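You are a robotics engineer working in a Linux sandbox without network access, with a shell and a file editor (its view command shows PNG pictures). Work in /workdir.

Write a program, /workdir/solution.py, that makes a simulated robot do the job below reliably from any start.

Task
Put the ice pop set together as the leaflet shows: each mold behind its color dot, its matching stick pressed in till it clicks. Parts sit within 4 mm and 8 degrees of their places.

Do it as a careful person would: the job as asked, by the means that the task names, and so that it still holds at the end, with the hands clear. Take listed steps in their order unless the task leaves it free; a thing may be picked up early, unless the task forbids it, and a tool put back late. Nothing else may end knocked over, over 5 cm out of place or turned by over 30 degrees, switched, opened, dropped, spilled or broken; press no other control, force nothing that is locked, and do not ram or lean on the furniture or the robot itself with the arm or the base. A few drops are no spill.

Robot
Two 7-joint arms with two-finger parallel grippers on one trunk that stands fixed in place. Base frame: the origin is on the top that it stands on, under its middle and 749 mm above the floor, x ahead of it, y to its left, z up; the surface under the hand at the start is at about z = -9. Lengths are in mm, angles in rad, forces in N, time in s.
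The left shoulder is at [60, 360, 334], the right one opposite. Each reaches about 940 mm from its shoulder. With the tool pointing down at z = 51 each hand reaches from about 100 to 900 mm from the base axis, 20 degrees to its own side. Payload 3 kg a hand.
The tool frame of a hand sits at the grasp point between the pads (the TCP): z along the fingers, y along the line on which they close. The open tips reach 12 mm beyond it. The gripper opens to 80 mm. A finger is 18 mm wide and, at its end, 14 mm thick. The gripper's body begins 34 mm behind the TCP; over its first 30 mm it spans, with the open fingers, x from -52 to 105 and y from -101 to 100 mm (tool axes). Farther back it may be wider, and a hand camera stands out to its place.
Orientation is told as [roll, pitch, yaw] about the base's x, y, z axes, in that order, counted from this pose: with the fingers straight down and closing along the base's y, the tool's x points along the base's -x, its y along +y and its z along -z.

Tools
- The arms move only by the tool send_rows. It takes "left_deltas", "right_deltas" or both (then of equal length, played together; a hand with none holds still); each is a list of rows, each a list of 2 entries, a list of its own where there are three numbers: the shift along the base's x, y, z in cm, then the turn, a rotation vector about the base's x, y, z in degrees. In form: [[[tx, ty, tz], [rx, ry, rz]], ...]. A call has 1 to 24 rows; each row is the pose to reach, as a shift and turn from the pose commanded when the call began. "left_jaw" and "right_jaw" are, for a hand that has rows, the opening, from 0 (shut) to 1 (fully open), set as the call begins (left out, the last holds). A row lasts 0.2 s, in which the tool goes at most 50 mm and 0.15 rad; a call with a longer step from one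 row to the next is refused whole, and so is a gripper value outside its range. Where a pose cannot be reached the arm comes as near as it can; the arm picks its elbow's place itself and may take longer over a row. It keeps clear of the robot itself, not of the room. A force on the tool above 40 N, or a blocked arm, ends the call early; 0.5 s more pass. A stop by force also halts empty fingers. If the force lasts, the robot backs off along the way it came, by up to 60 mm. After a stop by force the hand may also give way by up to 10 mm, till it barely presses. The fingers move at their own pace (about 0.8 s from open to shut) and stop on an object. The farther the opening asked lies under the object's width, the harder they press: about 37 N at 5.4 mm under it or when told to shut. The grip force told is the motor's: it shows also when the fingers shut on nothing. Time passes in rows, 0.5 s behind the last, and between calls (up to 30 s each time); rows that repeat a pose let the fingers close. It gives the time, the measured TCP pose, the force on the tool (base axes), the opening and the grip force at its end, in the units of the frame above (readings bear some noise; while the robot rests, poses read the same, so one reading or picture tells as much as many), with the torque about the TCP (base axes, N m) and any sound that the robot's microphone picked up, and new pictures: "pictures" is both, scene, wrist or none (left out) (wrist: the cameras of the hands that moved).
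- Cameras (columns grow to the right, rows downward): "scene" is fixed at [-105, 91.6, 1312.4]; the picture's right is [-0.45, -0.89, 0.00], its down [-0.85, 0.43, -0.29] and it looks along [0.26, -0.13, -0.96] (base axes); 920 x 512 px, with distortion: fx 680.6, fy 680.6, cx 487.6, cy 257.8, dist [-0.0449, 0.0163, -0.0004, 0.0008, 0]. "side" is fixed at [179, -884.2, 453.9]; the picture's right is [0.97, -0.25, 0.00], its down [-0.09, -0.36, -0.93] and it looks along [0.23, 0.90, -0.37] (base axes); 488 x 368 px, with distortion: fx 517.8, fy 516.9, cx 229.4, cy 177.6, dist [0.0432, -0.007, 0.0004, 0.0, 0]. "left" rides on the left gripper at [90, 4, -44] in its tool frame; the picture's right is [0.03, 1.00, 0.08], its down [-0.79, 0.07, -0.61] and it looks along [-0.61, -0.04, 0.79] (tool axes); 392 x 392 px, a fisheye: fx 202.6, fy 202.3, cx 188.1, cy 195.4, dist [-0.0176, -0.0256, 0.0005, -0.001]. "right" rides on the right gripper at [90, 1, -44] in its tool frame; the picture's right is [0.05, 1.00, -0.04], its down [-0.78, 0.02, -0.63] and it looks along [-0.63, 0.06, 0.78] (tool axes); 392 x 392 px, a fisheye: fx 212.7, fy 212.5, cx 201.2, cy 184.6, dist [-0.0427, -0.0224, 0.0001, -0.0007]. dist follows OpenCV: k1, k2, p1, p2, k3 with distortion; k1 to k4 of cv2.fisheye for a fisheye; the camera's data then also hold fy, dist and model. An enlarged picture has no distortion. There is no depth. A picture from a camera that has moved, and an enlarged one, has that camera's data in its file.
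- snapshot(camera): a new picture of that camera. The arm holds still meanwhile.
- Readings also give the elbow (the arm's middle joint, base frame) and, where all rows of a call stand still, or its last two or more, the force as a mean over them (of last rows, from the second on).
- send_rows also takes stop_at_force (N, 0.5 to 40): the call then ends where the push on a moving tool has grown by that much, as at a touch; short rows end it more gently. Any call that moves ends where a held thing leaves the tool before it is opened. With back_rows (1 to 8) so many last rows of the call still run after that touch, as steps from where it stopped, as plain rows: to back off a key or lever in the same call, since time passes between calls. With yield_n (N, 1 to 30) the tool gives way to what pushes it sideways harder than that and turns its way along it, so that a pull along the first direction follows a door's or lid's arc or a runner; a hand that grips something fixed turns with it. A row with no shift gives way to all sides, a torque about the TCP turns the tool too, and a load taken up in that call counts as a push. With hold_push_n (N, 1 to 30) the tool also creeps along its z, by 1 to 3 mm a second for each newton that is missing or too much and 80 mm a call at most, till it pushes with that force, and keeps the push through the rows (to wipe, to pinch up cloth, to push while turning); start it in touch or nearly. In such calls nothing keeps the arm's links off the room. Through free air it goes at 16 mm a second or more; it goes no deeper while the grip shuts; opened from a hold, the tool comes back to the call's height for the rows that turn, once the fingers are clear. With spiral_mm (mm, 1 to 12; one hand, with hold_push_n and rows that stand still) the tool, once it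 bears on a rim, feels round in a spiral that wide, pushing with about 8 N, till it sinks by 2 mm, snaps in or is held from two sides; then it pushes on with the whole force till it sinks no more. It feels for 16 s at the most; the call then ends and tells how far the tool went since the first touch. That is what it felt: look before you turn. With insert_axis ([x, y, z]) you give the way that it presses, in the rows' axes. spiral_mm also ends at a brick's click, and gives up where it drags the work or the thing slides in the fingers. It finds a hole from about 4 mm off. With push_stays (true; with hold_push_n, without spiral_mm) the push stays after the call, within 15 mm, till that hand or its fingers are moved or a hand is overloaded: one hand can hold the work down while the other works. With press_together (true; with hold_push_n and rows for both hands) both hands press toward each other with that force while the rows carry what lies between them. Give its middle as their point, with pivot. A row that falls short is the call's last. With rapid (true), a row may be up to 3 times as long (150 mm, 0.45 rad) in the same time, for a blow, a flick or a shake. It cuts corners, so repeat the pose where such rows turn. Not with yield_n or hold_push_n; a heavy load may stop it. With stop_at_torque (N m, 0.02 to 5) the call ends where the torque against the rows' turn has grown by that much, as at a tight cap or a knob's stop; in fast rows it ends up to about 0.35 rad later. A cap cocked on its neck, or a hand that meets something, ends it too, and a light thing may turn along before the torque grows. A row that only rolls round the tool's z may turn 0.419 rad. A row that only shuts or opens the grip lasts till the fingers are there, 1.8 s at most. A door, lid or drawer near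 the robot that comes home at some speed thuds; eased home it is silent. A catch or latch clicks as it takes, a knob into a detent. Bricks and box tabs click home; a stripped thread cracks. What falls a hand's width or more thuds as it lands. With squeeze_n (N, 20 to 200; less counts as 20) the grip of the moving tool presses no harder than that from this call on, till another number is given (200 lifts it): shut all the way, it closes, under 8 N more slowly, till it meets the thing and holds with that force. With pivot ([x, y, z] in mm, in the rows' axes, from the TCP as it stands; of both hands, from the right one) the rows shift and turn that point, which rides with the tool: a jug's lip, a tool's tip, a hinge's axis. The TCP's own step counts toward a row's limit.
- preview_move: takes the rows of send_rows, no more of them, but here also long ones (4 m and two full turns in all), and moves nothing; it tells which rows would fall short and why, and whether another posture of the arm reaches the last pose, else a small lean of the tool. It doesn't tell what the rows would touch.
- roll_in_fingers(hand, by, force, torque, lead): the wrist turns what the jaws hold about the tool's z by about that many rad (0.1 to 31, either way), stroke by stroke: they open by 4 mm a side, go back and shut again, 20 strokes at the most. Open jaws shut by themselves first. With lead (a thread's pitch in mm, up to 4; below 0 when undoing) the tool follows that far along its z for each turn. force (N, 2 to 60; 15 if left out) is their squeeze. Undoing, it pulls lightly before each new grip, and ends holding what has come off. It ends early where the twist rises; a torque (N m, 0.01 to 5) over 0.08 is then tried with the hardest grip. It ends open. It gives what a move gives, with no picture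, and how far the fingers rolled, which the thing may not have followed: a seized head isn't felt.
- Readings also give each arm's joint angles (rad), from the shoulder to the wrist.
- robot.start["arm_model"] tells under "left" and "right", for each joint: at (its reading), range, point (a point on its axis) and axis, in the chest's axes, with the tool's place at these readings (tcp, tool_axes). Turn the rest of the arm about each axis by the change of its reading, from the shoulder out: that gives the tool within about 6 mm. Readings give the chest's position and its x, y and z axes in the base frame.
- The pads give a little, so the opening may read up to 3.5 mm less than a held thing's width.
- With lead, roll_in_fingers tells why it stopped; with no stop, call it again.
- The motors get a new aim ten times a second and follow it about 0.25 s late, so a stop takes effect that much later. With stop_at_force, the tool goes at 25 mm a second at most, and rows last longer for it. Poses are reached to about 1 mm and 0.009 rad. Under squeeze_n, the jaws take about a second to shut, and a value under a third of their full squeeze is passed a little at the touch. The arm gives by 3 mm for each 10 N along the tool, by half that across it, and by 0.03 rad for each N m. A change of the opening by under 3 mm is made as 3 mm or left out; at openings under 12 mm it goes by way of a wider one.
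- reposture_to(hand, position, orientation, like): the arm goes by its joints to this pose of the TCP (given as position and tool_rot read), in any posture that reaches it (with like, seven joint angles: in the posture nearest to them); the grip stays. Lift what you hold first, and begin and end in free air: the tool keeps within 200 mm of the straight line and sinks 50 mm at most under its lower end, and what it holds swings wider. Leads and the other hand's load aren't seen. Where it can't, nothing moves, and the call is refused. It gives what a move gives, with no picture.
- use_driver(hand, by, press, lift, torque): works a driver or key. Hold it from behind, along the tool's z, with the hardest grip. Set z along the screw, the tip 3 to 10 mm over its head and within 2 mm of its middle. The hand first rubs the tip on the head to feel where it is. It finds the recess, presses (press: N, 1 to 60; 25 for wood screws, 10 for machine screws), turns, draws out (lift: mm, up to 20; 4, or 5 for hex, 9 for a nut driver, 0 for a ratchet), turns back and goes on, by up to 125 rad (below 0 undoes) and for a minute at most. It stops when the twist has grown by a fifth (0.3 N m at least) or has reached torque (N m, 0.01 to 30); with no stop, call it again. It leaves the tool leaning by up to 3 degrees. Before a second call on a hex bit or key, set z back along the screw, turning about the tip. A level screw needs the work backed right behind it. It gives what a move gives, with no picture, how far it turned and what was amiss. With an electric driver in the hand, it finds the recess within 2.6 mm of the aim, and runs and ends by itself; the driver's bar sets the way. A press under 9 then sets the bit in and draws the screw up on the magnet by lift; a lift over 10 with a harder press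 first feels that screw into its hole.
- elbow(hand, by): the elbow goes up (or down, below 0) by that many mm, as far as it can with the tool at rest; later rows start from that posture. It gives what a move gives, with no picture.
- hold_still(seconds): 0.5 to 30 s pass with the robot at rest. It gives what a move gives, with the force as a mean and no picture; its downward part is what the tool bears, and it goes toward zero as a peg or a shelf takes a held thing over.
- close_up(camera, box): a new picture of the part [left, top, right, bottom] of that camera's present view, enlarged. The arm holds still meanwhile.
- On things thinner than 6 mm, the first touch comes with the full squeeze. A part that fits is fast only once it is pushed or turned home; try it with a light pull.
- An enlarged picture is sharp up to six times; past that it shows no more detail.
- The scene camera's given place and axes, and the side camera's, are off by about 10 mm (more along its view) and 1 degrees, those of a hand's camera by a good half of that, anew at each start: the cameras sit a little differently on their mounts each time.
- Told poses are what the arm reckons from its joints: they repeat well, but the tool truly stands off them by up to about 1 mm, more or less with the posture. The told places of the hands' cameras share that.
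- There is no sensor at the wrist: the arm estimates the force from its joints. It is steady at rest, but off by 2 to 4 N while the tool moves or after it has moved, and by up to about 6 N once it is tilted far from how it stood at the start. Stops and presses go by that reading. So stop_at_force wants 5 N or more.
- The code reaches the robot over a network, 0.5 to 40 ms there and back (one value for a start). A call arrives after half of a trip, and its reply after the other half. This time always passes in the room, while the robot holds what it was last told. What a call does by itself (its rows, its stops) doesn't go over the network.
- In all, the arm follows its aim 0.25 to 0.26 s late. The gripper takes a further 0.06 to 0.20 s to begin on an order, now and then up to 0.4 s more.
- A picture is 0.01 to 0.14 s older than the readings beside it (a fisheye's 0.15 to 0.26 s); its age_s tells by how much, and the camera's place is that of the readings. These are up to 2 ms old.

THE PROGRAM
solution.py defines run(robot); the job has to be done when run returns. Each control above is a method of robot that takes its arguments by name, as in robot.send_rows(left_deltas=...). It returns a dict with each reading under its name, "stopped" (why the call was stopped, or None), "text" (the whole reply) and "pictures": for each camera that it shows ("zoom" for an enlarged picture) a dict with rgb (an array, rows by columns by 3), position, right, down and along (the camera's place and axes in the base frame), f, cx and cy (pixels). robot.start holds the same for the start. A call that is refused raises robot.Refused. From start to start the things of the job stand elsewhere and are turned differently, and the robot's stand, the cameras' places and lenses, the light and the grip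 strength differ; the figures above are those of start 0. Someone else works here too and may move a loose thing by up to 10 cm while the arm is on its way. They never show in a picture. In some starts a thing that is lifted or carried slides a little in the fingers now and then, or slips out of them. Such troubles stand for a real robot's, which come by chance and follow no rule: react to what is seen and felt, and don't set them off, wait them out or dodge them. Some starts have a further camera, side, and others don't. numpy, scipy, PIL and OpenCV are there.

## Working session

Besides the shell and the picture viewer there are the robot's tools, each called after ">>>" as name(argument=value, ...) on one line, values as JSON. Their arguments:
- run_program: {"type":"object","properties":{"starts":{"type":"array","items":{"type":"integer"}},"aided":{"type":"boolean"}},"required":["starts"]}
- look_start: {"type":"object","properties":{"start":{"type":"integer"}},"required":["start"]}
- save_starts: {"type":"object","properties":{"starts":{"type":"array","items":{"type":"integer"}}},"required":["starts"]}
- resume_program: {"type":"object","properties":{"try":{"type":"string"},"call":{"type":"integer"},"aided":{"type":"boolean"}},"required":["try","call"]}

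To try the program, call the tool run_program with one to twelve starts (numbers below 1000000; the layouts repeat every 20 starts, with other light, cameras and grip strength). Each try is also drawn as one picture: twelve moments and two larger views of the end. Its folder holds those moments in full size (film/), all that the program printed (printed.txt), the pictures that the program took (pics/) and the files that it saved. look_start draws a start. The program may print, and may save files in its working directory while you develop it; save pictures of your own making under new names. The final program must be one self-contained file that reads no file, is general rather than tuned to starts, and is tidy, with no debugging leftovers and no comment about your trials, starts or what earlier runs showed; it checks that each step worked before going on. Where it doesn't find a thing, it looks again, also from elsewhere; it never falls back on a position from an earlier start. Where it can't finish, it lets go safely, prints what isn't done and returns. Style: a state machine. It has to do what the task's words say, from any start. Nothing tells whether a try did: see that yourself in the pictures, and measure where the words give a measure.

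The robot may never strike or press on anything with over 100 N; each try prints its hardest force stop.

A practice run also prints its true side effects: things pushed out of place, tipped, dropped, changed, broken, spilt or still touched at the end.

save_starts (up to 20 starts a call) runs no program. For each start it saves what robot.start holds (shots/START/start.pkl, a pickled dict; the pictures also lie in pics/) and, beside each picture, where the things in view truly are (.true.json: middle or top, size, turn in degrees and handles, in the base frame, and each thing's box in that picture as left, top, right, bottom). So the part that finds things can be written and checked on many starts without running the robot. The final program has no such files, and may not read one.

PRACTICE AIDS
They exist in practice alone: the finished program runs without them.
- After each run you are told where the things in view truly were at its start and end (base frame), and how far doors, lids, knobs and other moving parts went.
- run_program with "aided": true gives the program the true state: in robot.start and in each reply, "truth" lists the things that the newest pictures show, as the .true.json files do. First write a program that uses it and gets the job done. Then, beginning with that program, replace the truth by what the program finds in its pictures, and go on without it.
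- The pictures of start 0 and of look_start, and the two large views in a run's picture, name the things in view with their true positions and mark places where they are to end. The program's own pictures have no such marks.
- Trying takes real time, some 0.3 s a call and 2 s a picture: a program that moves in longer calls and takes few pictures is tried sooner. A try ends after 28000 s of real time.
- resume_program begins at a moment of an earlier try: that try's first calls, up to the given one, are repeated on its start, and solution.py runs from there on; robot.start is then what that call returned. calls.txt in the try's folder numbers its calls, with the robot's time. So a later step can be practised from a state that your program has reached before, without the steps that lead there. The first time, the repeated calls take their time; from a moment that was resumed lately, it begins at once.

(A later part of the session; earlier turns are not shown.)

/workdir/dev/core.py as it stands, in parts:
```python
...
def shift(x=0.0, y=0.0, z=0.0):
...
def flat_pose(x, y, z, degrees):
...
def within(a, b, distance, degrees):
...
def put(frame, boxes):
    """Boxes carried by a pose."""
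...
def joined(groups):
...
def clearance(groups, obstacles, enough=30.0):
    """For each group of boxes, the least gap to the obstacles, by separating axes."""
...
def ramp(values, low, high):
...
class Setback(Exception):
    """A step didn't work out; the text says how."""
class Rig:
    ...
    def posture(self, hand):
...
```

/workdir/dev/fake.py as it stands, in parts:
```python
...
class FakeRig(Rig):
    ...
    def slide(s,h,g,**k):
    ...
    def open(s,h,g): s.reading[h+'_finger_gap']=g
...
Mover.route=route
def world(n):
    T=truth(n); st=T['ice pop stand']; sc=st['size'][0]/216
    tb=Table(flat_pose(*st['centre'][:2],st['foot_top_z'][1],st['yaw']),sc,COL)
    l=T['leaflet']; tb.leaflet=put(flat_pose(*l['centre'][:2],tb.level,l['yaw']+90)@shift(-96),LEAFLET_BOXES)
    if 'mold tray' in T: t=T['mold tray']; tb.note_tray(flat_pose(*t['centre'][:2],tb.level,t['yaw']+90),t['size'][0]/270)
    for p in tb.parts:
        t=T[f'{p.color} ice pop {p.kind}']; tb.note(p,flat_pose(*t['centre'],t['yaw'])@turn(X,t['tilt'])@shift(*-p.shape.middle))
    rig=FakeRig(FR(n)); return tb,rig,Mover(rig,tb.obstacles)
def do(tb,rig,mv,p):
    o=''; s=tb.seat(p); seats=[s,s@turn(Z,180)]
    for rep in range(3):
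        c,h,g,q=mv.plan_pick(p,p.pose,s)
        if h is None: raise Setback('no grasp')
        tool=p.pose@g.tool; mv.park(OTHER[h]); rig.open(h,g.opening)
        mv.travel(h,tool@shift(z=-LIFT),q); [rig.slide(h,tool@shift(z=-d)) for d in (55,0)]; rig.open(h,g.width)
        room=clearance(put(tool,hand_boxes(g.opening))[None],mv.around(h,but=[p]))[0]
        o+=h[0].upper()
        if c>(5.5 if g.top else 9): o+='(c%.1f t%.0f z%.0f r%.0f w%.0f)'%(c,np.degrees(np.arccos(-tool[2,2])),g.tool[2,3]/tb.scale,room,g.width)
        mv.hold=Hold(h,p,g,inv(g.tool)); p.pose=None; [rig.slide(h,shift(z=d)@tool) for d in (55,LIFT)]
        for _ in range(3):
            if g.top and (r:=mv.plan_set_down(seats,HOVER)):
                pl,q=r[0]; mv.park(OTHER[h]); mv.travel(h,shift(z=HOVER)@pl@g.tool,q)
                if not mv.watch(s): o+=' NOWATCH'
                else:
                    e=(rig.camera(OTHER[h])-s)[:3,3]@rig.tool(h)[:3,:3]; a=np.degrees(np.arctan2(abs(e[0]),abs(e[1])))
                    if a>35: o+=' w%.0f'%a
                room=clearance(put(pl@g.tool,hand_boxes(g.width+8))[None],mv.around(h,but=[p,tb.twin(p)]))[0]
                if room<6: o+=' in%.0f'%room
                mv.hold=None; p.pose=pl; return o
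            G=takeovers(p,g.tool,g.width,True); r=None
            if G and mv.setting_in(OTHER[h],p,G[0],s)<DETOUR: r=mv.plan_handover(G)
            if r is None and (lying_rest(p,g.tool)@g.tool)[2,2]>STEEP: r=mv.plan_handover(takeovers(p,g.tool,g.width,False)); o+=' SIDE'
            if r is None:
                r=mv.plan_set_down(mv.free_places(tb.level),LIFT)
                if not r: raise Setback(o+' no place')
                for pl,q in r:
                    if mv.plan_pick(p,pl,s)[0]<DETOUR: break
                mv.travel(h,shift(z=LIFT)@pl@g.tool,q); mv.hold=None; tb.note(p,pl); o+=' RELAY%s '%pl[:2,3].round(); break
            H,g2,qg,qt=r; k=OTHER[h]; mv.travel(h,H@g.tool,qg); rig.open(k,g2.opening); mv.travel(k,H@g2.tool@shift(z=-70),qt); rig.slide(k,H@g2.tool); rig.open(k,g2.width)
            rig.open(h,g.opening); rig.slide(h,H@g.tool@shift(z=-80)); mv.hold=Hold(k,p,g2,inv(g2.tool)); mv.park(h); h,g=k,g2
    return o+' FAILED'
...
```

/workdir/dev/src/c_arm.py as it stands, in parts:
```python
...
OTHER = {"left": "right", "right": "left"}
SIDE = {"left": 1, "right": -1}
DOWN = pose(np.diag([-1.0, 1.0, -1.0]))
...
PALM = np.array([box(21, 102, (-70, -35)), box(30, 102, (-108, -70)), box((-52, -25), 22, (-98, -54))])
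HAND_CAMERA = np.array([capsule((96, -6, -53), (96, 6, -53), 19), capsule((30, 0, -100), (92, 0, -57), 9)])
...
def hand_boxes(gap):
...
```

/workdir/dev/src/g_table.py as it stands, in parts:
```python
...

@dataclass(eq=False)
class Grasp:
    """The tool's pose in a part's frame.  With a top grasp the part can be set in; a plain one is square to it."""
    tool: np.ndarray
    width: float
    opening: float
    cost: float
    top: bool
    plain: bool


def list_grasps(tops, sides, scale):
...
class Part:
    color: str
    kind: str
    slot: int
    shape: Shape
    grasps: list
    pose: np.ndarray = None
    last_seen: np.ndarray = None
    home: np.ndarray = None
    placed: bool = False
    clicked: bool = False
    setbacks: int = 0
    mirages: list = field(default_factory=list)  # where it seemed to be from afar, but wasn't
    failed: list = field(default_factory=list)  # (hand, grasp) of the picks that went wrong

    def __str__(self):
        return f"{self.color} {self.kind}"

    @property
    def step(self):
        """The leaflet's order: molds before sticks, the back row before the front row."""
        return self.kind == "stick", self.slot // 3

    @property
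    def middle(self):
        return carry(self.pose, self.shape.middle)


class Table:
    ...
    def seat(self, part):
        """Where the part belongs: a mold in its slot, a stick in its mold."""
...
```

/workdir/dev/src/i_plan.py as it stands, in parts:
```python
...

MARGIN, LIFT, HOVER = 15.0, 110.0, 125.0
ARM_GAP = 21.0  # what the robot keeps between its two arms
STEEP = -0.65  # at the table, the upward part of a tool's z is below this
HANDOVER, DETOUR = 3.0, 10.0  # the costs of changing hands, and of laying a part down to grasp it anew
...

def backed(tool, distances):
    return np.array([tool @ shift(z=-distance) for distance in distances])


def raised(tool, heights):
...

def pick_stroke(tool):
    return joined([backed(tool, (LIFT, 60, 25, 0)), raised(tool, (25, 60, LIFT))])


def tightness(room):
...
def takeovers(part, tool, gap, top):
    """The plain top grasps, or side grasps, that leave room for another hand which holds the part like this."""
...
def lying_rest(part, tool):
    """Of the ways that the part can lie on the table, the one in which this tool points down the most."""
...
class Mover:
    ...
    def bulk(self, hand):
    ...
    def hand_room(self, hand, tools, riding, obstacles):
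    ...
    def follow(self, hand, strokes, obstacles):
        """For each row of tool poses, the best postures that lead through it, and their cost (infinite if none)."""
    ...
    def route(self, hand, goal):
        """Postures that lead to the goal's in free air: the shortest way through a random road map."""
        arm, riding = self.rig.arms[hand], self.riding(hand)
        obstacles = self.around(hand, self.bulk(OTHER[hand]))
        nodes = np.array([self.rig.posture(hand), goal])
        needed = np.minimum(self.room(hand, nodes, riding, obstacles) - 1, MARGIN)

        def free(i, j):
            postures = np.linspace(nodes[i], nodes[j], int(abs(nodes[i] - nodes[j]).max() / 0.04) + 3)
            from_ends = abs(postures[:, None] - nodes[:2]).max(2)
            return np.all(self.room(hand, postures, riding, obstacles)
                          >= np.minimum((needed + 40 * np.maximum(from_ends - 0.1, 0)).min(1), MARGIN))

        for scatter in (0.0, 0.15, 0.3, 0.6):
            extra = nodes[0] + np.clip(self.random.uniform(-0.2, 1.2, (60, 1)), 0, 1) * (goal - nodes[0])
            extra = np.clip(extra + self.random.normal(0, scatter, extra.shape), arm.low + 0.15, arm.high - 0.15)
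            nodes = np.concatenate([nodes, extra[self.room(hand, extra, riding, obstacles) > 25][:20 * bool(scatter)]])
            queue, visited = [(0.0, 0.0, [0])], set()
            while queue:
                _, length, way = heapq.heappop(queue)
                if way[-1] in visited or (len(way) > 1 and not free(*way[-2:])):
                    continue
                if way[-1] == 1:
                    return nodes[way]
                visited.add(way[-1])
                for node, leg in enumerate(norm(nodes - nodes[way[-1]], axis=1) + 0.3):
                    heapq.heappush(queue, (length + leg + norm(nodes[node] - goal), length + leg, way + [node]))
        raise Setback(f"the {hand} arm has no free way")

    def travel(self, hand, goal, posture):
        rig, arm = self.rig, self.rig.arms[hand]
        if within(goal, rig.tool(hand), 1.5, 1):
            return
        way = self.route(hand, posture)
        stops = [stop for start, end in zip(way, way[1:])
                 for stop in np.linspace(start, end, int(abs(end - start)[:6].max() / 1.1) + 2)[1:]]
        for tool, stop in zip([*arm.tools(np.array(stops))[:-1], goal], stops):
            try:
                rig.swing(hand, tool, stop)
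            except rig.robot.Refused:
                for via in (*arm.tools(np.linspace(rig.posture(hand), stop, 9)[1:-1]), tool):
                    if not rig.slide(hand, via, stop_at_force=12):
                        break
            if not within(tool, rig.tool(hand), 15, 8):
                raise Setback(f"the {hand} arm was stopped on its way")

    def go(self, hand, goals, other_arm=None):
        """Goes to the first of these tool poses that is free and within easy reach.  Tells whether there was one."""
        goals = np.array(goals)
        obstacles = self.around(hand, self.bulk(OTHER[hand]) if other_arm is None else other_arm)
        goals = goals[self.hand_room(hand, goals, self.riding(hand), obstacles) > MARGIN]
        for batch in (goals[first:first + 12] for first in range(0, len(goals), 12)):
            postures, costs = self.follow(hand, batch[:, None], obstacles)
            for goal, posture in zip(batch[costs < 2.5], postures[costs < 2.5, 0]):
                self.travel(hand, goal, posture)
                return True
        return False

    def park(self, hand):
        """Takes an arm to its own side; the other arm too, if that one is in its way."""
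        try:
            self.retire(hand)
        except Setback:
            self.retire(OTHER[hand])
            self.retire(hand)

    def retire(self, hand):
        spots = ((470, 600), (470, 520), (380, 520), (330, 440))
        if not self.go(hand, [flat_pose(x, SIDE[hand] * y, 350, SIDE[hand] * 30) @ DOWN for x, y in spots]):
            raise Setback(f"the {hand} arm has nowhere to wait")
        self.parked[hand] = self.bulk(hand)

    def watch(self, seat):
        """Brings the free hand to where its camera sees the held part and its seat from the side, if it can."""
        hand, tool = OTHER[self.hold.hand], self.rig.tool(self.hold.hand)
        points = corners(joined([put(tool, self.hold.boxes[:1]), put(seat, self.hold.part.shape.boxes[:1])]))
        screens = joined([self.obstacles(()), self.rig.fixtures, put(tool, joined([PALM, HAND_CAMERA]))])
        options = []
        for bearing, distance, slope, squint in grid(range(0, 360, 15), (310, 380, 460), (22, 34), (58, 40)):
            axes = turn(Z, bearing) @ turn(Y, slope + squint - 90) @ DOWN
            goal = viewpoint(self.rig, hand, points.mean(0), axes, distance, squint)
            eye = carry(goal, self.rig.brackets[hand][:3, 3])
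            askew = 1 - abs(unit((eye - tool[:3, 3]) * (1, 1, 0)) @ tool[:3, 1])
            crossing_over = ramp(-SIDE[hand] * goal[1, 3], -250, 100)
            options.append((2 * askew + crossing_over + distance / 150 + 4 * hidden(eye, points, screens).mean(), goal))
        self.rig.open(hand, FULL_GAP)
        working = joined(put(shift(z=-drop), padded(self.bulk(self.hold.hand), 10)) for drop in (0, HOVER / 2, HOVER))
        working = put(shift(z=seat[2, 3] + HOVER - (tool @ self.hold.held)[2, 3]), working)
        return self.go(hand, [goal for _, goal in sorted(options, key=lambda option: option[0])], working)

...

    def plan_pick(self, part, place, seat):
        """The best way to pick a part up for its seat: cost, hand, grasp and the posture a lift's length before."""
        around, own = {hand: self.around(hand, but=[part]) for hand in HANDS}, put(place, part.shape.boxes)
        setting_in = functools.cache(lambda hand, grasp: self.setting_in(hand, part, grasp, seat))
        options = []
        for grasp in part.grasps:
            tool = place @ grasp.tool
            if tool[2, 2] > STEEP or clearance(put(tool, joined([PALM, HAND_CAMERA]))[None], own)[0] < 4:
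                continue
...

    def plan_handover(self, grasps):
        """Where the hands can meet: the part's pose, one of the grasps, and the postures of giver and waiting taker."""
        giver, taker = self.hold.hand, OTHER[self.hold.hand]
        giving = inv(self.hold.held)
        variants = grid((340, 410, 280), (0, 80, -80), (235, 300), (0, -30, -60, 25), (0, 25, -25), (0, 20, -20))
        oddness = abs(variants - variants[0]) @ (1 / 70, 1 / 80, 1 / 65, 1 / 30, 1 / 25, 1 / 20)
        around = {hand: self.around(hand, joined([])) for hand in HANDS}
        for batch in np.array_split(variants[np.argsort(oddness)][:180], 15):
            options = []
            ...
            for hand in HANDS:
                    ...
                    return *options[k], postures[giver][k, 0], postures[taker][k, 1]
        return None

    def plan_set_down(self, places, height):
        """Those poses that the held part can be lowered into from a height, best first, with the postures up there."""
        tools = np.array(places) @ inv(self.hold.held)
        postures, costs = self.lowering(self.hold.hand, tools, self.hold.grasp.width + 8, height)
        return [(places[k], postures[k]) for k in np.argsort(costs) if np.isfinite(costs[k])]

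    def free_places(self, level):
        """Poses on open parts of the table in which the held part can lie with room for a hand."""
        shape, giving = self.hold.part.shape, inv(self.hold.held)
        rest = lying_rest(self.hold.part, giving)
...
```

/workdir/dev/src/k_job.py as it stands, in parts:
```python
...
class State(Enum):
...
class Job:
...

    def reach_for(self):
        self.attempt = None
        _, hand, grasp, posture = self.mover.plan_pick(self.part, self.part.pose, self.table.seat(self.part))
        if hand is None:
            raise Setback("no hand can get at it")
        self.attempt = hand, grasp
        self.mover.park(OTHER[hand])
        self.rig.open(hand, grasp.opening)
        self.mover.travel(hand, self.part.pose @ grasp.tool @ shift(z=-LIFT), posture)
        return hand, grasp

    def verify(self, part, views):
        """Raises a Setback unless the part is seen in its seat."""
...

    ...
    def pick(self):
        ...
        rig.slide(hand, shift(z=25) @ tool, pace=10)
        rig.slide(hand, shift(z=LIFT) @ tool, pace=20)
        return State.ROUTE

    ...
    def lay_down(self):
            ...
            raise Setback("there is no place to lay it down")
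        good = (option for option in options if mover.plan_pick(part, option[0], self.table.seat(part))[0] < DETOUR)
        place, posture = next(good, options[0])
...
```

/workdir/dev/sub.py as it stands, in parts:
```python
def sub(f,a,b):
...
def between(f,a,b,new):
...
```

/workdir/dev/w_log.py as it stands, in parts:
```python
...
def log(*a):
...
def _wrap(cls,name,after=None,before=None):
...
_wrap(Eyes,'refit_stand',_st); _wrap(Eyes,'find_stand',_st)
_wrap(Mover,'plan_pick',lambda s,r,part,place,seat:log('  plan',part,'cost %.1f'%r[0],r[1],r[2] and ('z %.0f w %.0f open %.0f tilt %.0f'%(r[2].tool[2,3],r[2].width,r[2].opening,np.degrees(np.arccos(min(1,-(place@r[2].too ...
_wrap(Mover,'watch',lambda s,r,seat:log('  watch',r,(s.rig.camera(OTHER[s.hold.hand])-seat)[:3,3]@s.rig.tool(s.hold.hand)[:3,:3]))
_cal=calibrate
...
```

```bash
cd /workdir/dev; python3 - <<'E'
from sub import *
sub('i_plan.py','MARGIN, LIFT, HOVER = 15.0, 110.0, 125.0','MARGIN, LIFT, SHORT_LIFT, HOVER = 15.0, 110.0, 63.0, 125.0')
sub('i_plan.py','''def backed(tool, distances):''','''@dataclass(eq=False)
class Pick:
    """A way to pick a part up.  The posture is the one a lift's length before the grasp."""
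    cost: float
    hand: str = None
    grasp: Grasp = None
    lift: float = LIFT
    posture: np.ndarray = None


def backed(tool, distances):''')
sub('i_plan.py','''def pick_stroke(tool):
    return joined([backed(tool, (LIFT, 60, 25, 0)), raised(tool, (25, 60, LIFT))])''','''def pick_stroke(tool, lift):
    return joined([backed(tool, (lift, 50, 25, 0)), raised(tool, (25, 50, lift))])''')
sub('i_plan.py','''        """Postures that lead to the goal's in free air: the shortest way through a random road map."""''','''        """Postures that lead to the goal's in free air, the shortest way through a random road map, or None."""''')
sub('i_plan.py','''        raise Setback(f"the {hand} arm has no free way")

    def travel(self, hand, goal, posture):
        rig, arm = self.rig, self.rig.arms[hand]
        if within(goal, rig.tool(hand), 1.5, 1):
            return
        way = self.route(hand, posture)
''','''        return None

    def try_travel(self, hand, goal, posture):
        """Takes the tool to a pose if there is a free way, and tells whether there was."""
        rig, arm = self.rig, self.rig.arms[hand]
        if within(goal, rig.tool(hand), 1.5, 1) and abs(posture - rig.posture(hand)).max() < 1:
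            return True
        way = self.route(hand, posture)
        if way is None:
            return False
''')
sub('i_plan.py','''                raise Setback(f"the {hand} arm was stopped on its way")
''','''                raise Setback(f"the {hand} arm was stopped on its way")
        return True

    def travel(self, hand, goal, posture):
        if not self.try_travel(hand, goal, posture):
            raise Setback(f"the {hand} arm has no free way")
''')
sub('i_plan.py','''            for goal, posture in zip(batch[costs < 2.5], postures[costs < 2.5, 0]):
                self.travel(hand, goal, posture)
                return True
        return False
''','''            if any(self.try_travel(hand, batch[k], postures[k, 0]) for k in np.nonzero(costs < 2.5)[0][:2]):
                return True
        return False
''')
between('i_plan.py','    def park(self, hand):','    def watch(','''    def retire(self, hand):
        spots = ((470, 600), (470, 520), (380, 520), (330, 440))
        if not self.go(hand, [flat_pose(x, SIDE[hand] * y, 350, SIDE[hand] * 30) @ DOWN for x, y in spots]):
            return False
        self.parked[hand] = self.bulk(hand)
        return True

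    def park(self, hand):
        """Takes an arm to its own side; the other arm too, if that one is in its way."""
        if not (self.retire(hand) or self.retire(OTHER[hand]) and self.retire(hand)):
            raise Setback(f"the {hand} arm can't get out of the way")

''')
between('i_plan.py','    def plan_pick(','    def plan_handover(','''    def list_picks(self, part, place, seat):
        """The picks that the hands have room for, the cheapest first, with the cost of getting on to the seat."""
        around, own = {hand: self.around(hand, but=[part]) for hand in HANDS}, put(place, part.shape.boxes)
        setting_in = functools.cache(lambda hand, grasp: self.setting_in(hand, part, grasp, seat))
        picks = []
        for grasp in part.grasps:
            tool = place @ grasp.tool
            if tool[2, 2] > STEEP or clearance(put(tool, joined([PALM, HAND_CAMERA]))[None], own)[0] < 4:
                continue
            rooms = {(hand, lift): self.hand_room(hand, pick_stroke(tool, lift), hand_boxes(grasp.opening), around[hand]).min()
                     for hand in HANDS for lift in (LIFT, SHORT_LIFT)}
            if np.isinf(tightness(max(rooms.values()))):
                continue
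            takers = takeovers(part, grasp.tool, grasp.opening, top=True)
            detour = HANDOVER + DETOUR * (1 if (lying_rest(part, grasp.tool) @ grasp.tool)[2, 2] < STEEP else 2)
            for (hand, lift), room in rooms.items():
                direct = (setting_in(hand, grasp) if grasp.top
                          else HANDOVER + setting_in(OTHER[hand], takers[0]) if takers else np.inf)
                failures = sum(hand == tried.hand and within(grasp.tool, tried.grasp.tool, 15, 10) for tried in part.failed)
                awkward = 6 * (1 + tool[2, 2]) + 2 * ramp(-SIDE[hand] * tool[1, 3], -100, 150) + 3 * (lift < LIFT)
                picks.append(Pick(grasp.cost + awkward + tightness(room) + min(direct, detour) + 2 * failures ** 2,
                                  hand, grasp, lift))
        return sorted(picks, key=lambda pick: pick.cost)

    def plan_pick(self, part, place, seat):
        """The best pick that an arm can reach; its cost is infinite if there is none."""
        picks, best = self.list_picks(part, place, seat), Pick(np.inf)
        while picks and picks[0].cost < best.cost - 0.5:
            hand = picks[0].hand
            batch = [pick for pick in picks if pick.hand == hand][:12]
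            picks = [pick for pick in picks if pick not in batch]
            strokes = [pick_stroke(place @ pick.grasp.tool, pick.lift) for pick in batch]
            for pick, postures, cost in zip(batch, *self.follow(hand, strokes, self.around(hand, but=[part]))):
                pick.cost, pick.posture = pick.cost + cost, postures[0]
            best = min([best, *batch], key=lambda pick: pick.cost)
        return best

''')
sub('g_table.py',"# (hand, grasp) of the picks that went wrong","# the picks that went wrong")
between('k_job.py','    def reach_for(self):','    def verify(','''    def reach_for(self):
        self.attempt = None
        pick = self.mover.plan_pick(self.part, self.part.pose, self.table.seat(self.part))
        if pick.hand is None:
            raise Setback("no hand can get at it")
        self.attempt = pick
        self.mover.park(OTHER[pick.hand])
        self.rig.open(pick.hand, pick.grasp.opening)
        self.mover.travel(pick.hand, self.part.pose @ pick.grasp.tool @ shift(z=-pick.lift), pick.posture)
        return pick.hand, pick.grasp

''')
sub('k_job.py',"        rig.slide(hand, shift(z=LIFT) @ tool, pace=20)\n        return State.ROUTE","        rig.slide(hand, shift(z=self.attempt.lift) @ tool, pace=20)\n        return State.ROUTE")
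sub('k_job.py',"self.table.seat(part))[0] < DETOUR)","self.table.seat(part)).cost < DETOUR)")
F='/workdir/dev/fake.py'
sub(F,"c,h,g,q=mv.plan_pick(p,p.pose,s)","k=mv.plan_pick(p,p.pose,s); c,h,g,q,L=k.cost,k.hand,k.grasp,k.posture,k.lift")
sub(F,"mv.travel(h,tool@shift(z=-LIFT),q);","mv.travel(h,tool@shift(z=-L),q);")
sub(F,"for d in (55,LIFT)]","for d in (55,L)]")
sub(F,"o+=h[0].upper()","o+=h[0].upper()+'f'*int(abs(q[4])>1.8)+'s'*(L<LIFT)")
sub(F,"mv.plan_pick(p,pl,s)[0]","mv.plan_pick(p,pl,s).cost")
between(F,"DBG=[]","def world","DBG=[]\n")
sub(F,"if a>35:","if a>55:")
F='/workdir/dev/w_log.py'
between(F,"_wrap(Mover,'plan_pick'","_wrap(Mover,'watch'","""_wrap(Mover,'plan_pick',lambda s,r,part,place,seat:log('  plan',part,'cost %.1f'%r.cost,r.hand,r.grasp and ('z %.0f w %.0f open %.0f tilt %.0f lift %d'%(r.grasp.tool[2,3],r.grasp.width,r.grasp.opening,np.degrees(np.arccos(min(1,-(place@r.grasp.tool)[2,2]))),r.lift)),r.posture))
""")
E
./build.sh dev/w_log.py
(timeout 570 python3 fake.py "[1,7,9,2]" x > /tmp/f0.txt 2>&1 &  timeout 570 python3 fake.py "[3,14,15,16,8]" x > /tmp/f1.txt 2>&1; wait); cat /tmp/f0.txt /tmp/f1.txt
```

```text
1 y:L(c12.3 t4 z-44 r3 w42) | o:Lf(c9.5 t4 z-44 r2 w42) | r:Lf(c16.9 t4 z-44 r6 w42) RELAY[495. 440.] L | p:Lf(c17.3 t4 z-54 r5 w41) RELAY[535. 436.] L | b:L(c11.2 t4 z-54 r2 w41) | g:L | y:L(c10.7 t15 z19 r1 w21) | o:L | r:R | p:R | b:R | g:R swings 123 86 s
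7 y:Lf | o:Lf(c9.5 t11 z-63 r3 w41) | r:Lf(c16.9 t4 z-54 r5 w42) RELAY[478. 363.] L | p:Lf(c18.2 t4 z-26 r4 w43) RELAY[486. 424.] L | b:L(c12.0 t4 z-44 r2 w42) | g:L | y:R | o:R | r:R | p:R | b:L | g:L swings 131 126 s
9 y:R(c10.6 t4 z-44 r2 w43) | o:R | r:Lf | p:Lf(c18.3 t4 z-54 r2 w42) RELAY[455. 324.] L | b:Lf | g:R(c10.8 t4 z-44 r2 w43) | y:R | o:Rfs(c11.0 t0 z19 r9 w22) | r:L | p:L(c6.8 t15 z19 r11 w22) | b:L(c5.6 t15 z19 r10 w12) | g:L(c10.2 t30 z19 r3 w22) swings 146 103 s
2 y:L | o:L | r:Lf | p:Lf | b:L | g:L | y:R | o:R | r:L(c7.2 t0 z19 r8 w21) | p:R | b:Rfs(c10.8 t0 z19 r12 w21) | g:L swings 117 70 s
3 y:L(c16.5 t11 z-24 r4 w45) RELAY[477. 471.] L | o:L | r:R | p:Lf | b:L | g:R | y:Rfs(c10.1 t0 z19 r9 w22) | o:Rfs(c7.5 t0 z19 r12 w12) | r:L | p:R | b:L(c8.5 t30 z19 r4 w22) | g:L swings 116 76 s
14 y:Lf | o:L | r:Lf | p:Lf(c17.8 t4 z-54 r5 w40) RELAY[478. 446.] L | b:Lf | g:L(c10.1 t4 z-44 r1 w41) | y:R | o:R | r:R | p:R | b:R | g:R swings 113 78 s
15 y:R(c11.7 t4 z-44 r2 w40) | o:R | r:R | p:Lf | b:L | g:L | y:L | o:L | r:R | p:R | b:R(c6.5 t30 z19 r8 w20) | g:R swings 105 91 s
16 y:L | o:L | r:R | p:Lf | b:L | g:L | y:R | o:L | r:L(c6.6 t0 z19 r8 w21) w58 | p:Rfs(c9.6 t0 z19 r13 w21) | b:R | g:R swings 119 68 s
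8 y:L | o:L | r:Lf | p:R(c9.7 t11 z-65 r3 w43) | b:L | g:Lf(c9.8 t4 z-44 r2 w44) | y:L | o:R | r:Rfs(c9.4 t0 z19 r11 w23) | p:L | b:R | g:R swings 111 67 s
```

>>> run_program(starts=[6,9,3], aided=true)

```text
start 6: the program ran to its end; ended at 943 s after 688 calls; force stops 0; side effects: none; picture: runs/013_start6/film.png
truly, at the start (base frame, mm): ice pop stand middle [320.0, 14.0, 22.0], turned 29.0 degrees; red ice pop mold middle [311.0, 273.0, 14.0], turned 91.0 degrees; orange ice pop mold middle [293.0, 202.0, 14.0], turned 90.0 degrees; yellow ice pop mold middle [445.0, 359.0, 14.0], turned 74.0 degrees; green ice pop mold middle [427.0, 281.0, 14.0], turned 97.0 degrees; blue ice pop mold middle [449.0, 190.0, 14.0], turned 53.0 degrees; purple ice pop mold middle [310.0, 355.0, 14.0], turned 91.0 degrees; red ice pop stick middle [412.0, -352.0, 61.0], turned -76.0 degrees; orange ice pop stick middle [328.0, -283.0, 61.0], turned 105.0 degrees; yellow ice pop stick middle [329.0, -353.0, 61.0], turned 91.0 degrees; green ice pop stick middle [327.0, -212.0, 61.0], turned -88.0 degrees; blue ice pop stick middle [410.0, -212.0, 61.0], turned 91.0 degrees; purple ice pop stick middle [411.0, -282.0, 61.0], turned 91.0 degrees; bamboo drying board middle [369.0, -282.0, 30.0], turned -89.0 degrees; leaflet middle [630.0, -12.0, 130.0], turned -90.0 degrees; mold tray middle [372.0, 274.0, 5.0], turned -89.0 degrees
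truly, at the end (base frame, mm): ice pop stand middle [320.0, 14.0, 22.0], turned 29.0 degrees; red ice pop mold middle [245.0, 9.0, 46.0], turned -151.0 degrees; orange ice pop mold middle [304.0, 42.0, 46.0], turned 29.0 degrees; yellow ice pop mold middle [363.0, 74.0, 46.0], turned 29.0 degrees; green ice pop mold middle [276.0, -48.0, 46.0], turned 29.0 degrees; blue ice pop mold middle [335.0, -14.0, 46.0], turned 29.0 degrees; purple ice pop mold middle [394.0, 19.0, 46.0], turned 29.0 degrees; red ice pop stick middle [245.0, 10.0, 80.0], turned 29.0 degrees; orange ice pop stick middle [304.0, 42.0, 80.0], turned -151.0 degrees; yellow ice pop stick middle [363.0, 74.0, 80.0], turned -151.0 degrees; green ice pop stick middle [277.0, -47.0, 80.0], turned -151.0 degrees; blue ice pop stick middle [336.0, -13.0, 80.0], turned 29.0 degrees; purple ice pop stick middle [394.0, 20.0, 80.0], turned -151.0 degrees
0 setbacks; All molds are in the stand and all sticks have clicked.

start 9: the program ran to its end; ended at 1538 s after 1016 calls; force stops 0; side effects: none; picture: runs/013_start9/film.png
truly, at the start (base frame, mm): ice pop stand middle [216.0, -36.0, 19.0], turned -157.0 degrees; red ice pop mold middle [236.0, 244.0, 10.0], turned 86.0 degrees; orange ice pop mold middle [230.0, 168.0, 10.0], turned 59.0 degrees; yellow ice pop mold middle [357.0, 145.0, 10.0], turned -103.0 degrees; green ice pop mold middle [348.0, 320.0, 10.0], turned 86.0 degrees; blue ice pop mold middle [352.0, 254.0, 10.0], turned 83.0 degrees; purple ice pop mold middle [242.0, 319.0, 10.0], turned 86.0 degrees; red ice pop stick middle [288.0, -311.0, 58.0], turned 78.0 degrees; orange ice pop stick middle [206.0, -313.0, 58.0], turned 95.0 degrees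; yellow ice pop stick middle [287.0, -241.0, 58.0], turned 91.0 degrees; green ice pop stick middle [207.0, -382.0, 58.0], turned -89.0 degrees; blue ice pop stick middle [289.0, -381.0, 58.0], turned -89.0 degrees; purple ice pop stick middle [205.0, -243.0, 58.0], turned -89.0 degrees; leaflet middle [511.0, -101.0, 127.0], turned -97.0 degrees; mold tray middle [293.0, 239.0, 1.0], turned -94.0 degrees; bamboo drying board middle [247.0, -312.0, 27.0], turned -89.0 degrees
truly, at the end (base frame, mm): ice pop stand middle [216.0, -36.0, 19.0], turned -157.0 degrees; red ice pop mold middle [291.0, -39.0, 43.0], turned 24.0 degrees; orange ice pop mold middle [230.0, -66.0, 43.0], turned 23.0 degrees; yellow ice pop mold middle [166.0, -93.0, 43.0], turned 24.0 degrees; green ice pop mold middle [266.0, 20.0, 43.0], turned 23.0 degrees; blue ice pop mold middle [203.0, -8.0, 43.0], turned 23.0 degrees; purple ice pop mold middle [140.0, -33.0, 43.0], turned 24.0 degrees; red ice pop stick middle [292.0, -39.0, 77.0], turned 24.0 degrees; orange ice pop stick middle [230.0, -66.0, 77.0], turned 23.0 degrees; yellow ice pop stick middle [166.0, -93.0, 77.0], turned 24.0 degrees; green ice pop stick middle [266.0, 20.0, 77.0], turned -157.0 degrees; blue ice pop stick middle [203.0, -8.0, 77.0], turned 23.0 degrees; purple ice pop stick middle [140.0, -33.0, 77.0], turned -157.0 degrees
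10 setbacks; Not done: green stick.

start 3: the program ran to its end; ended at 1336 s after 901 calls; force stops 0; side effects: none; picture: runs/013_start3/film.png
truly, at the start (base frame, mm): ice pop stand middle [271.0, -104.0, 19.0], turned 2.0 degrees; red ice pop mold middle [236.0, 178.0, 10.0], turned 90.0 degrees; orange ice pop mold middle [245.0, 83.0, 10.0], turned 98.0 degrees; yellow ice pop mold middle [348.0, 247.0, 10.0], turned 106.0 degrees; green ice pop mold middle [368.0, 180.0, 10.0], turned 81.0 degrees; blue ice pop mold middle [355.0, 99.0, 10.0], turned -4.0 degrees; purple ice pop mold middle [235.0, 258.0, 10.0], turned 90.0 degrees; red ice pop stick middle [288.0, -298.0, 59.0], turned -75.0 degrees; orange ice pop stick middle [244.0, -457.0, 59.0], turned 105.0 degrees; yellow ice pop stick middle [225.0, -389.0, 59.0], turned -59.0 degrees; green ice pop stick middle [306.0, -367.0, 59.0], turned 105.0 degrees; blue ice pop stick middle [207.0, -320.0, 59.0], turned 115.0 degrees; purple ice pop stick middle [324.0, -436.0, 59.0], turned -75.0 degrees; leaflet middle [552.0, 33.0, 127.0], turned -88.0 degrees; bamboo drying board middle [266.0, -378.0, 28.0], turned -75.0 degrees
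truly, at the end (base frame, mm): ice pop stand middle [272.0, -104.0, 19.0], turned 2.0 degrees; red ice pop mold middle [200.0, -74.0, 43.0], turned -178.0 degrees; orange ice pop mold middle [271.0, -71.0, 43.0], turned 2.0 degrees; yellow ice pop mold middle [340.0, -70.0, 43.0], turned 2.0 degrees; green ice pop mold middle [203.0, -139.0, 43.0], turned -178.0 degrees; blue ice pop mold middle [272.0, -135.0, 46.0], turned -176.0 degrees; purple ice pop mold middle [342.0, -133.0, 43.0], turned 2.0 degrees; red ice pop stick middle [201.0, -74.0, 78.0], turned 2.0 degrees; orange ice pop stick middle [271.0, -71.0, 78.0], turned 3.0 degrees; yellow ice pop stick middle [341.0, -70.0, 78.0], turned 2.0 degrees; green ice pop stick middle [306.0, -367.0, 59.0], turned 105.0 degrees; blue ice pop stick middle [247.0, -123.0, 82.0], turned -81.0 degrees; purple ice pop stick middle [343.0, -133.0, 78.0], turned 2.0 degrees; bamboo drying board middle [266.0, -378.0, 28.0], turned -75.0 degrees
10 setbacks; Not done: blue stick, green stick.
```

```bash
cd /workdir/runs; grep -n "PRINT\|REFUSED\|posture off\|NOT REACHED\|cpu" 013_start*/log.txt | cut -c1-250
```

```text
013_start3/log.txt:29:  47.1 REFUSED reposture_to it found no way there; nothing moved
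013_start3/log.txt:37:  61.1     send right [ 246.9 -211.   188.7] off [ 8.9 -0.1  0.8] gap 80.0 F [ 1.5 -2.9 -0.9] NOT REACHED  ["right hand out of reach, approached as far as the arm can: row 2 (row 2: the arm would meet the robot's body; short by 
013_start3/log.txt:185: 234.5     send right [269.4 -71.3  81.2] off [ 0.1 -0.1  0. ] gap 29.2 F [ 0.  -1.5  0.6] NOT REACHED stopped in row 12 (right hand): the force on the tool changed by as much as was asked; the commanded pose now lies on the ro
013_start3/log.txt:321: 414.6     send left [228.8 257.7  96.8] off [-2.2 -0.5 33.5] gap 52.0 F [-1.2  0.1  0.6] NOT REACHED  ['left hand out of reach, approached as far as the arm can: row 2 (row 2: joint 5 at its end (1 is at the shoulder); short b
013_start3/log.txt:322: 414.6 PRINT purple mold, pick: the hand didn't get down to it
013_start3/log.txt:326: 417.6     send left [228.9 258.5 134.2] off [  0.1   0.8 -20. ] gap 52.0 F [-0.9 -0.6 -0.8] NOT REACHED  ["left hand out of reach, approached as far as the arm can: row 3 (row 3: the arm would meet the robot's body; short by 6
013_start3/log.txt:411: 514.0     posture off left [ 0.3 -0.   0.   2.3 -0.   0.9  0.6] [ 0.6 -0.  -0.3  2.3 -0.   0.9  0.6]
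013_start3/log.txt:480: 610.4     send left [228.5 257.9  98.6] off [-2.8 -0.3 35.3] gap 50.4 F [-1.  -0.2  0.3] NOT REACHED  ['left hand out of reach, approached as far as the arm can: row 2 (row 2: joint 5 at its end (1 is at the shoulder); short b
013_start3/log.txt:481: 610.4 PRINT purple mold, pick: the hand didn't get down to it
013_start3/log.txt:485: 613.5     send left [229.3 258.3 133.7] off [  0.4  -0.1 -20.5] gap 50.4 F [-0.6 -0.8 -1.4] NOT REACHED  ["left hand out of reach, approached as far as the arm can: row 3 (row 3: the arm would meet the robot's body; short by 6
013_start3/log.txt:528: 653.9 REFUSED reposture_to it found no way there; nothing moved
013_start3/log.txt:545: 677.8     send right [409.8 -25.6 267.8] off [ 0.2 -7.2 10.5] gap 45.8 F [-0.7 -1.5  0.4] NOT REACHED stopped in row 5 (right hand): the force on the tool changed by as much as was asked (hand on the other arm); the commanded 
013_start3/log.txt:546: 677.8 PRINT purple mold, hand_over: the other hand didn't get to it
013_start3/log.txt:655: 795.0     send right [ 226.5 -388.5  110.3] off [ 0.4 -0.5 23.5] gap 37.5 F [-1.2 -0.3  1.3] NOT REACHED  ["right hand out of reach, approached as far as the arm can: row 3 (row 3: the arm would meet the robot's body; short by
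013_start3/log.txt:656: 795.0 PRINT yellow stick, pick: the fingers met something on their way
013_start3/log.txt:704: 839.1 REFUSED reposture_to it found no way there; nothing moved
013_start3/log.txt:713: 852.9 REFUSED reposture_to it found no way there; nothing moved
013_start3/log.txt:736: 879.9     send right [270.3 -71.1 132.3] off [ 0.1  0.1 22.1] gap 12.4 F [ 0.2 -0.9 -1. ] NOT REACHED stopped in row 6 (right hand): the force on the tool changed by as much as was asked; the commanded pose now lies on the row
013_start3/log.txt:802: 954.6     send left [201.9 -74.6 132.5] off [ 0.5 -0.5 22.1] gap 12.4 F [-0.8 -1.7 -0.4] NOT REACHED stopped in row 7 (left hand): the force on the tool changed by as much as was asked; the commanded pose now lies on the row's
013_start3/log.txt:835: 988.8 REFUSED reposture_to it found no way there; nothing moved
013_start3/log.txt:856:1015.5     send right [ 226.2 -388.2  110.2] off [ 0.2 -0.4 23.5] gap 38.0 F [ 2.2 -0.2  2.1] NOT REACHED  ["right hand out of reach, approached as far as the arm can: row 3 (row 3: the arm would meet the robot's body; short by
013_start3/log.txt:857:1015.5 PRINT yellow stick, pick: the fingers met something on their way
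013_start3/log.txt:881:1036.1 REFUSED reposture_to it found no way there; nothing moved
013_start3/log.txt:901:1062.3     send right [ 226.1 -387.7  114.4] off [ 0.2  0.4 27.8] gap 38.0 F [ 0.4 -2.2  0.4] NOT REACHED  ["right hand out of reach, approached as far as the arm can: row 2 (row 2: the arm would meet the robot's body; short by
013_start3/log.txt:902:1062.3 PRINT yellow stick, pick: the fingers met something on their way
013_start3/log.txt:946:1108.9     send right [ 580.  -339.5   36.3] off [-0.   0.6  2.8] gap 12.4 F [ 0.6 -2.3  1.2] NOT REACHED stopped in row 12 (right hand): the force on the tool changed by as much as was asked; the commanded pose now lies on the
013_start3/log.txt:985:1154.2     send right [340.2 -68.  133.9] off [-0.2  0.5 22.7] gap 12.4 F [0.6 1.8 0. ] NOT REACHED stopped in row 6 (right hand): the force on the tool changed by as much as was asked; the commanded pose now lies on the row's 
013_start3/log.txt:1050:1225.4     send right [ 341.6 -133.   138.9] off [ 0.2  0.  28.6] gap 12.4 F [ 1.9 -0.1 -0.5] NOT REACHED stopped in row 4 (right hand): the force on the tool changed by as much as was asked; the commanded pose now lies on the
013_start3/log.txt:1104:1282.5 PRINT blue stick, carry: the stand isn't where it was
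013_start3/log.txt:1118:1294.5     posture off left [ 1.3  0.  -0.1  2.5  0.8  0.2 -1.1] [ 0.8  0.   0.4  2.5  0.8  0.2 -1. ]
013_start3/log.txt:1121:1295.5 PRINT blue stick, carry: the stand isn't where it was
013_start3/log.txt:1135:1307.7     posture off left [ 1.3  0.  -0.1  2.5  0.8  0.2 -1.1] [ 0.8  0.   0.4  2.5  0.8  0.2 -1.1]
013_start3/log.txt:1138:1308.6 PRINT blue stick, carry: the stand isn't where it was
013_start3/log.txt:1152:1322.1     posture off left [ 1.3  0.  -0.1  2.5  0.8  0.2 -1.1] [ 0.8  0.   0.4  2.5  0.8  0.2 -1. ]
013_start3/log.txt:1155:1323.0 PRINT blue stick, carry: the stand isn't where it was
013_start3/log.txt:1157:1327.8     send left [ 272.9 -136.2  138.9] off [-0.2 -0.1 67.7] gap 23.0 F [-1.3 -1.  -0.6] NOT REACHED stopped in row 12 (left hand): the force on the tool changed by as much as was asked; the commanded pose now lies on the 
013_start3/log.txt:1163:1336.3 PRINT Not done: blue stick, green stick.
013_start3/log.txt:1164:1336.3 cpu 222 pictures 192 calls 901
013_start6/log.txt:114: 288.9     posture off left [ 0.   0.   0.4  2.7  1.8  0.1 -1.1] [ 0.5  0.  -0.   2.7  1.8  0.1 -1.1]
013_start6/log.txt:222: 556.0     send left [363.8  73.9 134.5] off [ 0.4  0.1 21.8] gap 12.3 F [1.4 0.9 0. ] NOT REACHED stopped in row 7 (left hand): the force on the tool changed by as much as was asked; the commanded pose now lies on the row's li
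013_start6/log.txt:271: 622.6     send left [303.8  40.6 132.8] off [ 0.2 -0.7 21.1] gap 12.3 F [0.5 0.5 0.9] NOT REACHED stopped in row 7 (left hand): the force on the tool changed by as much as was asked; the commanded pose now lies on the row's li
013_start6/log.txt:317: 692.4     send right [245.8  10.  134.5] off [ 0.3  0.3 21.7] gap 12.3 F [ 0.2 -0.2 -0.3] NOT REACHED stopped in row 7 (right hand): the force on the tool changed by as much as was asked; the commanded pose now lies on the row
013_start6/log.txt:364: 758.6     send right [395.5  19.  121.4] off [0.7 0.2 8.5] gap 12.3 F [-0.8 -1.  -0.5] NOT REACHED stopped in row 10 (right hand): the force on the tool changed by as much as was asked; the commanded pose now lies on the row's
013_start6/log.txt:404: 818.9     send right [337.5 -13.3 134.1] off [ 0.5  0.3 21.4] gap 12.3 F [-0.5  0.  -1.3] NOT REACHED stopped in row 7 (right hand): the force on the tool changed by as much as was asked; the commanded pose now lies on the row
013_start6/log.txt:450: 888.7     send right [275.9 -45.8 133.8] off [-0.1  0.4 21. ] gap 12.3 F [0.1 1.9 0.1] NOT REACHED stopped in row 7 (right hand): the force on the tool changed by as much as was asked; the commanded pose now lies on the row's 
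013_start6/log.txt:485: 942.7 PRINT All molds are in the stand and all sticks have clicked.
013_start6/log.txt:486: 942.7 cpu 143 pictures 150 calls 688
013_start9/log.txt:30:  50.2 REFUSED reposture_to it found no way there; nothing moved
013_start9/log.txt:221: 287.8     send left [219.5 244.7  98.6] off [-2.5 -0.3 32.4] gap 54.7 F [ 2.7 -0.2 -0.3] NOT REACHED  ['left hand out of reach, approached as far as the arm can: row 2 (row 2: joint 5 at its end (1 is at the shoulder); short b
013_start9/log.txt:222: 287.8 PRINT red mold, pick: the hand didn't get down to it
013_start9/log.txt:226: 290.9     send left [220.3 245.1 134. ] off [  0.9   0.4 -21.2] gap 54.7 F [ 0.3  0.8 -0.7] NOT REACHED  ["left hand out of reach, approached as far as the arm can: row 3 (row 3: the arm would meet the robot's body; short by 7
013_start9/log.txt:263: 321.4     send left [220.  245.3  97.8] off [-2.   0.4 34.6] gap 54.7 F [-0.1 -0.7 -0.7] NOT REACHED  ['left hand out of reach, approached as far as the arm can: row 1 (row 1: joint 5 at its end (1 is at the shoulder); short b
013_start9/log.txt:264: 321.4 PRINT red mold, pick: the hand didn't get down to it
013_start9/log.txt:268: 324.4     send left [219.9 245.5 133.9] off [ -0.1   0.5 -21.3] gap 54.7 F [-0.1  0.6 -1.1] NOT REACHED  ["left hand out of reach, approached as far as the arm can: row 3 (row 3: the arm would meet the robot's body; short by 7
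013_start9/log.txt:315: 365.4 REFUSED reposture_to it found no way there; nothing moved
013_start9/log.txt:378: 449.0     send left [251.3 319.4  98.9] off [-2.2  0.6 27.6] gap 57.0 F [0.3 1.  0.1] NOT REACHED  ["left hand out of reach, approached as far as the arm can: row 2 (row 2: the arm would meet the robot's body; short by 28.0 mm
013_start9/log.txt:379: 449.0 PRINT purple mold, pick: the hand didn't get down to it
013_start9/log.txt:483: 562.5     posture off left [-0.8  0.   0.8  2.5  1.8  0.1 -1.7] [-0.4  0.   0.5  2.5  1.8  0.1 -1.7]
013_start9/log.txt:540: 636.8 REFUSED reposture_to it found no way there; nothing moved
013_start9/log.txt:555: 656.5     send left [221.7 317.7 122. ] off [-3.6  0.3 58.7] gap 49.0 F [ 1.2 -1.   0.3] NOT REACHED stopped in row 2 (left hand): the arm was blocked (arm near the robot's body); the commanded pose is now the measured one ["l
013_start9/log.txt:556: 656.5 PRINT purple mold, pick: the hand didn't get down to it
013_start9/log.txt:712: 853.0     send right [165.5 -91.2 131.3] off [ 0.3  0.4 21.7] gap 12.2 F [ 1.  -1.1  0.4] NOT REACHED stopped in row 6 (right hand): the force on the tool changed by as much as was asked; the commanded pose now lies on the row
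013_start9/log.txt:747: 892.0 REFUSED reposture_to it found no way there; nothing moved
013_start9/log.txt:768: 914.5     send right [ 208.1 -311.6  112.9] off [ 1.6  1.1 27.4] gap 37.2 F [1.  1.  1.7] NOT REACHED  ["right hand out of reach, approached as far as the arm can: row 2 (row 2: the arm would meet the robot's body; short by 4.
013_start9/log.txt:769: 914.5 PRINT orange stick, pick: the fingers met something on their way
013_start9/log.txt:772: 917.2     send right [ 209.6 -311.5  112.7] off [ 1.5  0.1 -0.2] gap 37.2 F [1.4 0.2 0.9] NOT REACHED stopped in row 2 (right hand): the arm was blocked (arm near the robot's body); the commanded pose is now the measured one [
013_start9/log.txt:829: 974.1     send left [290.7 -39.4 130.5] off [ 0.4 -0.5 21.4] gap 12.2 F [-0.6 -1.6 -0.3] NOT REACHED stopped in row 7 (left hand): the force on the tool changed by as much as was asked; the commanded pose now lies on the row's
013_start9/log.txt:895:1041.7     send left [228.9 -64.9 131.3] off [ 0.2  0.  21.8] gap 22.4 F [1.9 1.9 0.1] NOT REACHED stopped in row 6 (left hand): the force on the tool changed by as much as was asked; the commanded pose now lies on the row's li
013_start9/log.txt:949:1123.4 REFUSED reposture_to it found no way there; nothing moved
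013_start9/log.txt:970:1156.8     send left [140.8 -33.8 129.5] off [ 0.2 -0.4 20.3] gap 22.4 F [-0.9  0.3 -0.6] NOT REACHED stopped in row 7 (left hand): the force on the tool changed by as much as was asked; the commanded pose now lies on the row's
013_start9/log.txt:1038:1261.4     send left [203.3  -6.7 130.3] off [ 0.7  0.1 21.6] gap 12.2 F [-0.1  0.7 -0.4] NOT REACHED stopped in row 7 (left hand): the force on the tool changed by as much as was asked; the commanded pose now lies on the row'
013_start9/log.txt:1080:1304.4     send right [ 207.9 -382.8  120. ] off [ 0.5 -0.4 35.1] gap 38.0 F [ 1.5 -1.3  1.8] NOT REACHED  ["right hand out of reach, approached as far as the arm can: row 1 (row 1: the arm would meet the robot's body; short b
013_start9/log.txt:1081:1304.4 PRINT green stick, pick: the fingers met something on their way
013_start9/log.txt:1108:1332.3     send right [ 207.8 -382.4  115.4] off [ 0.6  0.1 30.7] gap 38.0 F [ 2.6 -1.4  2.6] NOT REACHED  ["right hand out of reach, approached as far as the arm can: row 2 (row 2: the arm would meet the robot's body; short b
013_start9/log.txt:1109:1332.3 PRINT green stick, pick: the fingers met something on their way
013_start9/log.txt:1141:1361.8 REFUSED reposture_to it found no way there; nothing moved
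013_start9/log.txt:1151:1384.0     send right [ 434.8 -430.3   19.2] off [-0.8 -0.1  0.7] gap 22.4 F [ 3.2 -0.3 -0.1] NOT REACHED stopped in row 12 (right hand): the force on the tool changed by as much as was asked; the commanded pose now lies on th
013_start9/log.txt:1164:1397.6 PRINT green stick, approach: it lies otherwise than it was seen
013_start9/log.txt:1226:1465.3     send left [267.9  19.8 128.8] off [ 0.2 -0.5 21.4] gap 12.2 F [ 0.1  0.9 -1.1] NOT REACHED stopped in row 7 (left hand): the force on the tool changed by as much as was asked; the commanded pose now lies on the row'
013_start9/log.txt:1279:1513.6 PRINT green stick, inspect: it doesn't sit right
013_start9/log.txt:1296:1533.5 PRINT green stick, approach: it isn't where it was
013_start9/log.txt:1300:1538.0 PRINT Not done: green stick.
013_start9/log.txt:1301:1538.0 cpu 295 pictures 210 calls 1016
```

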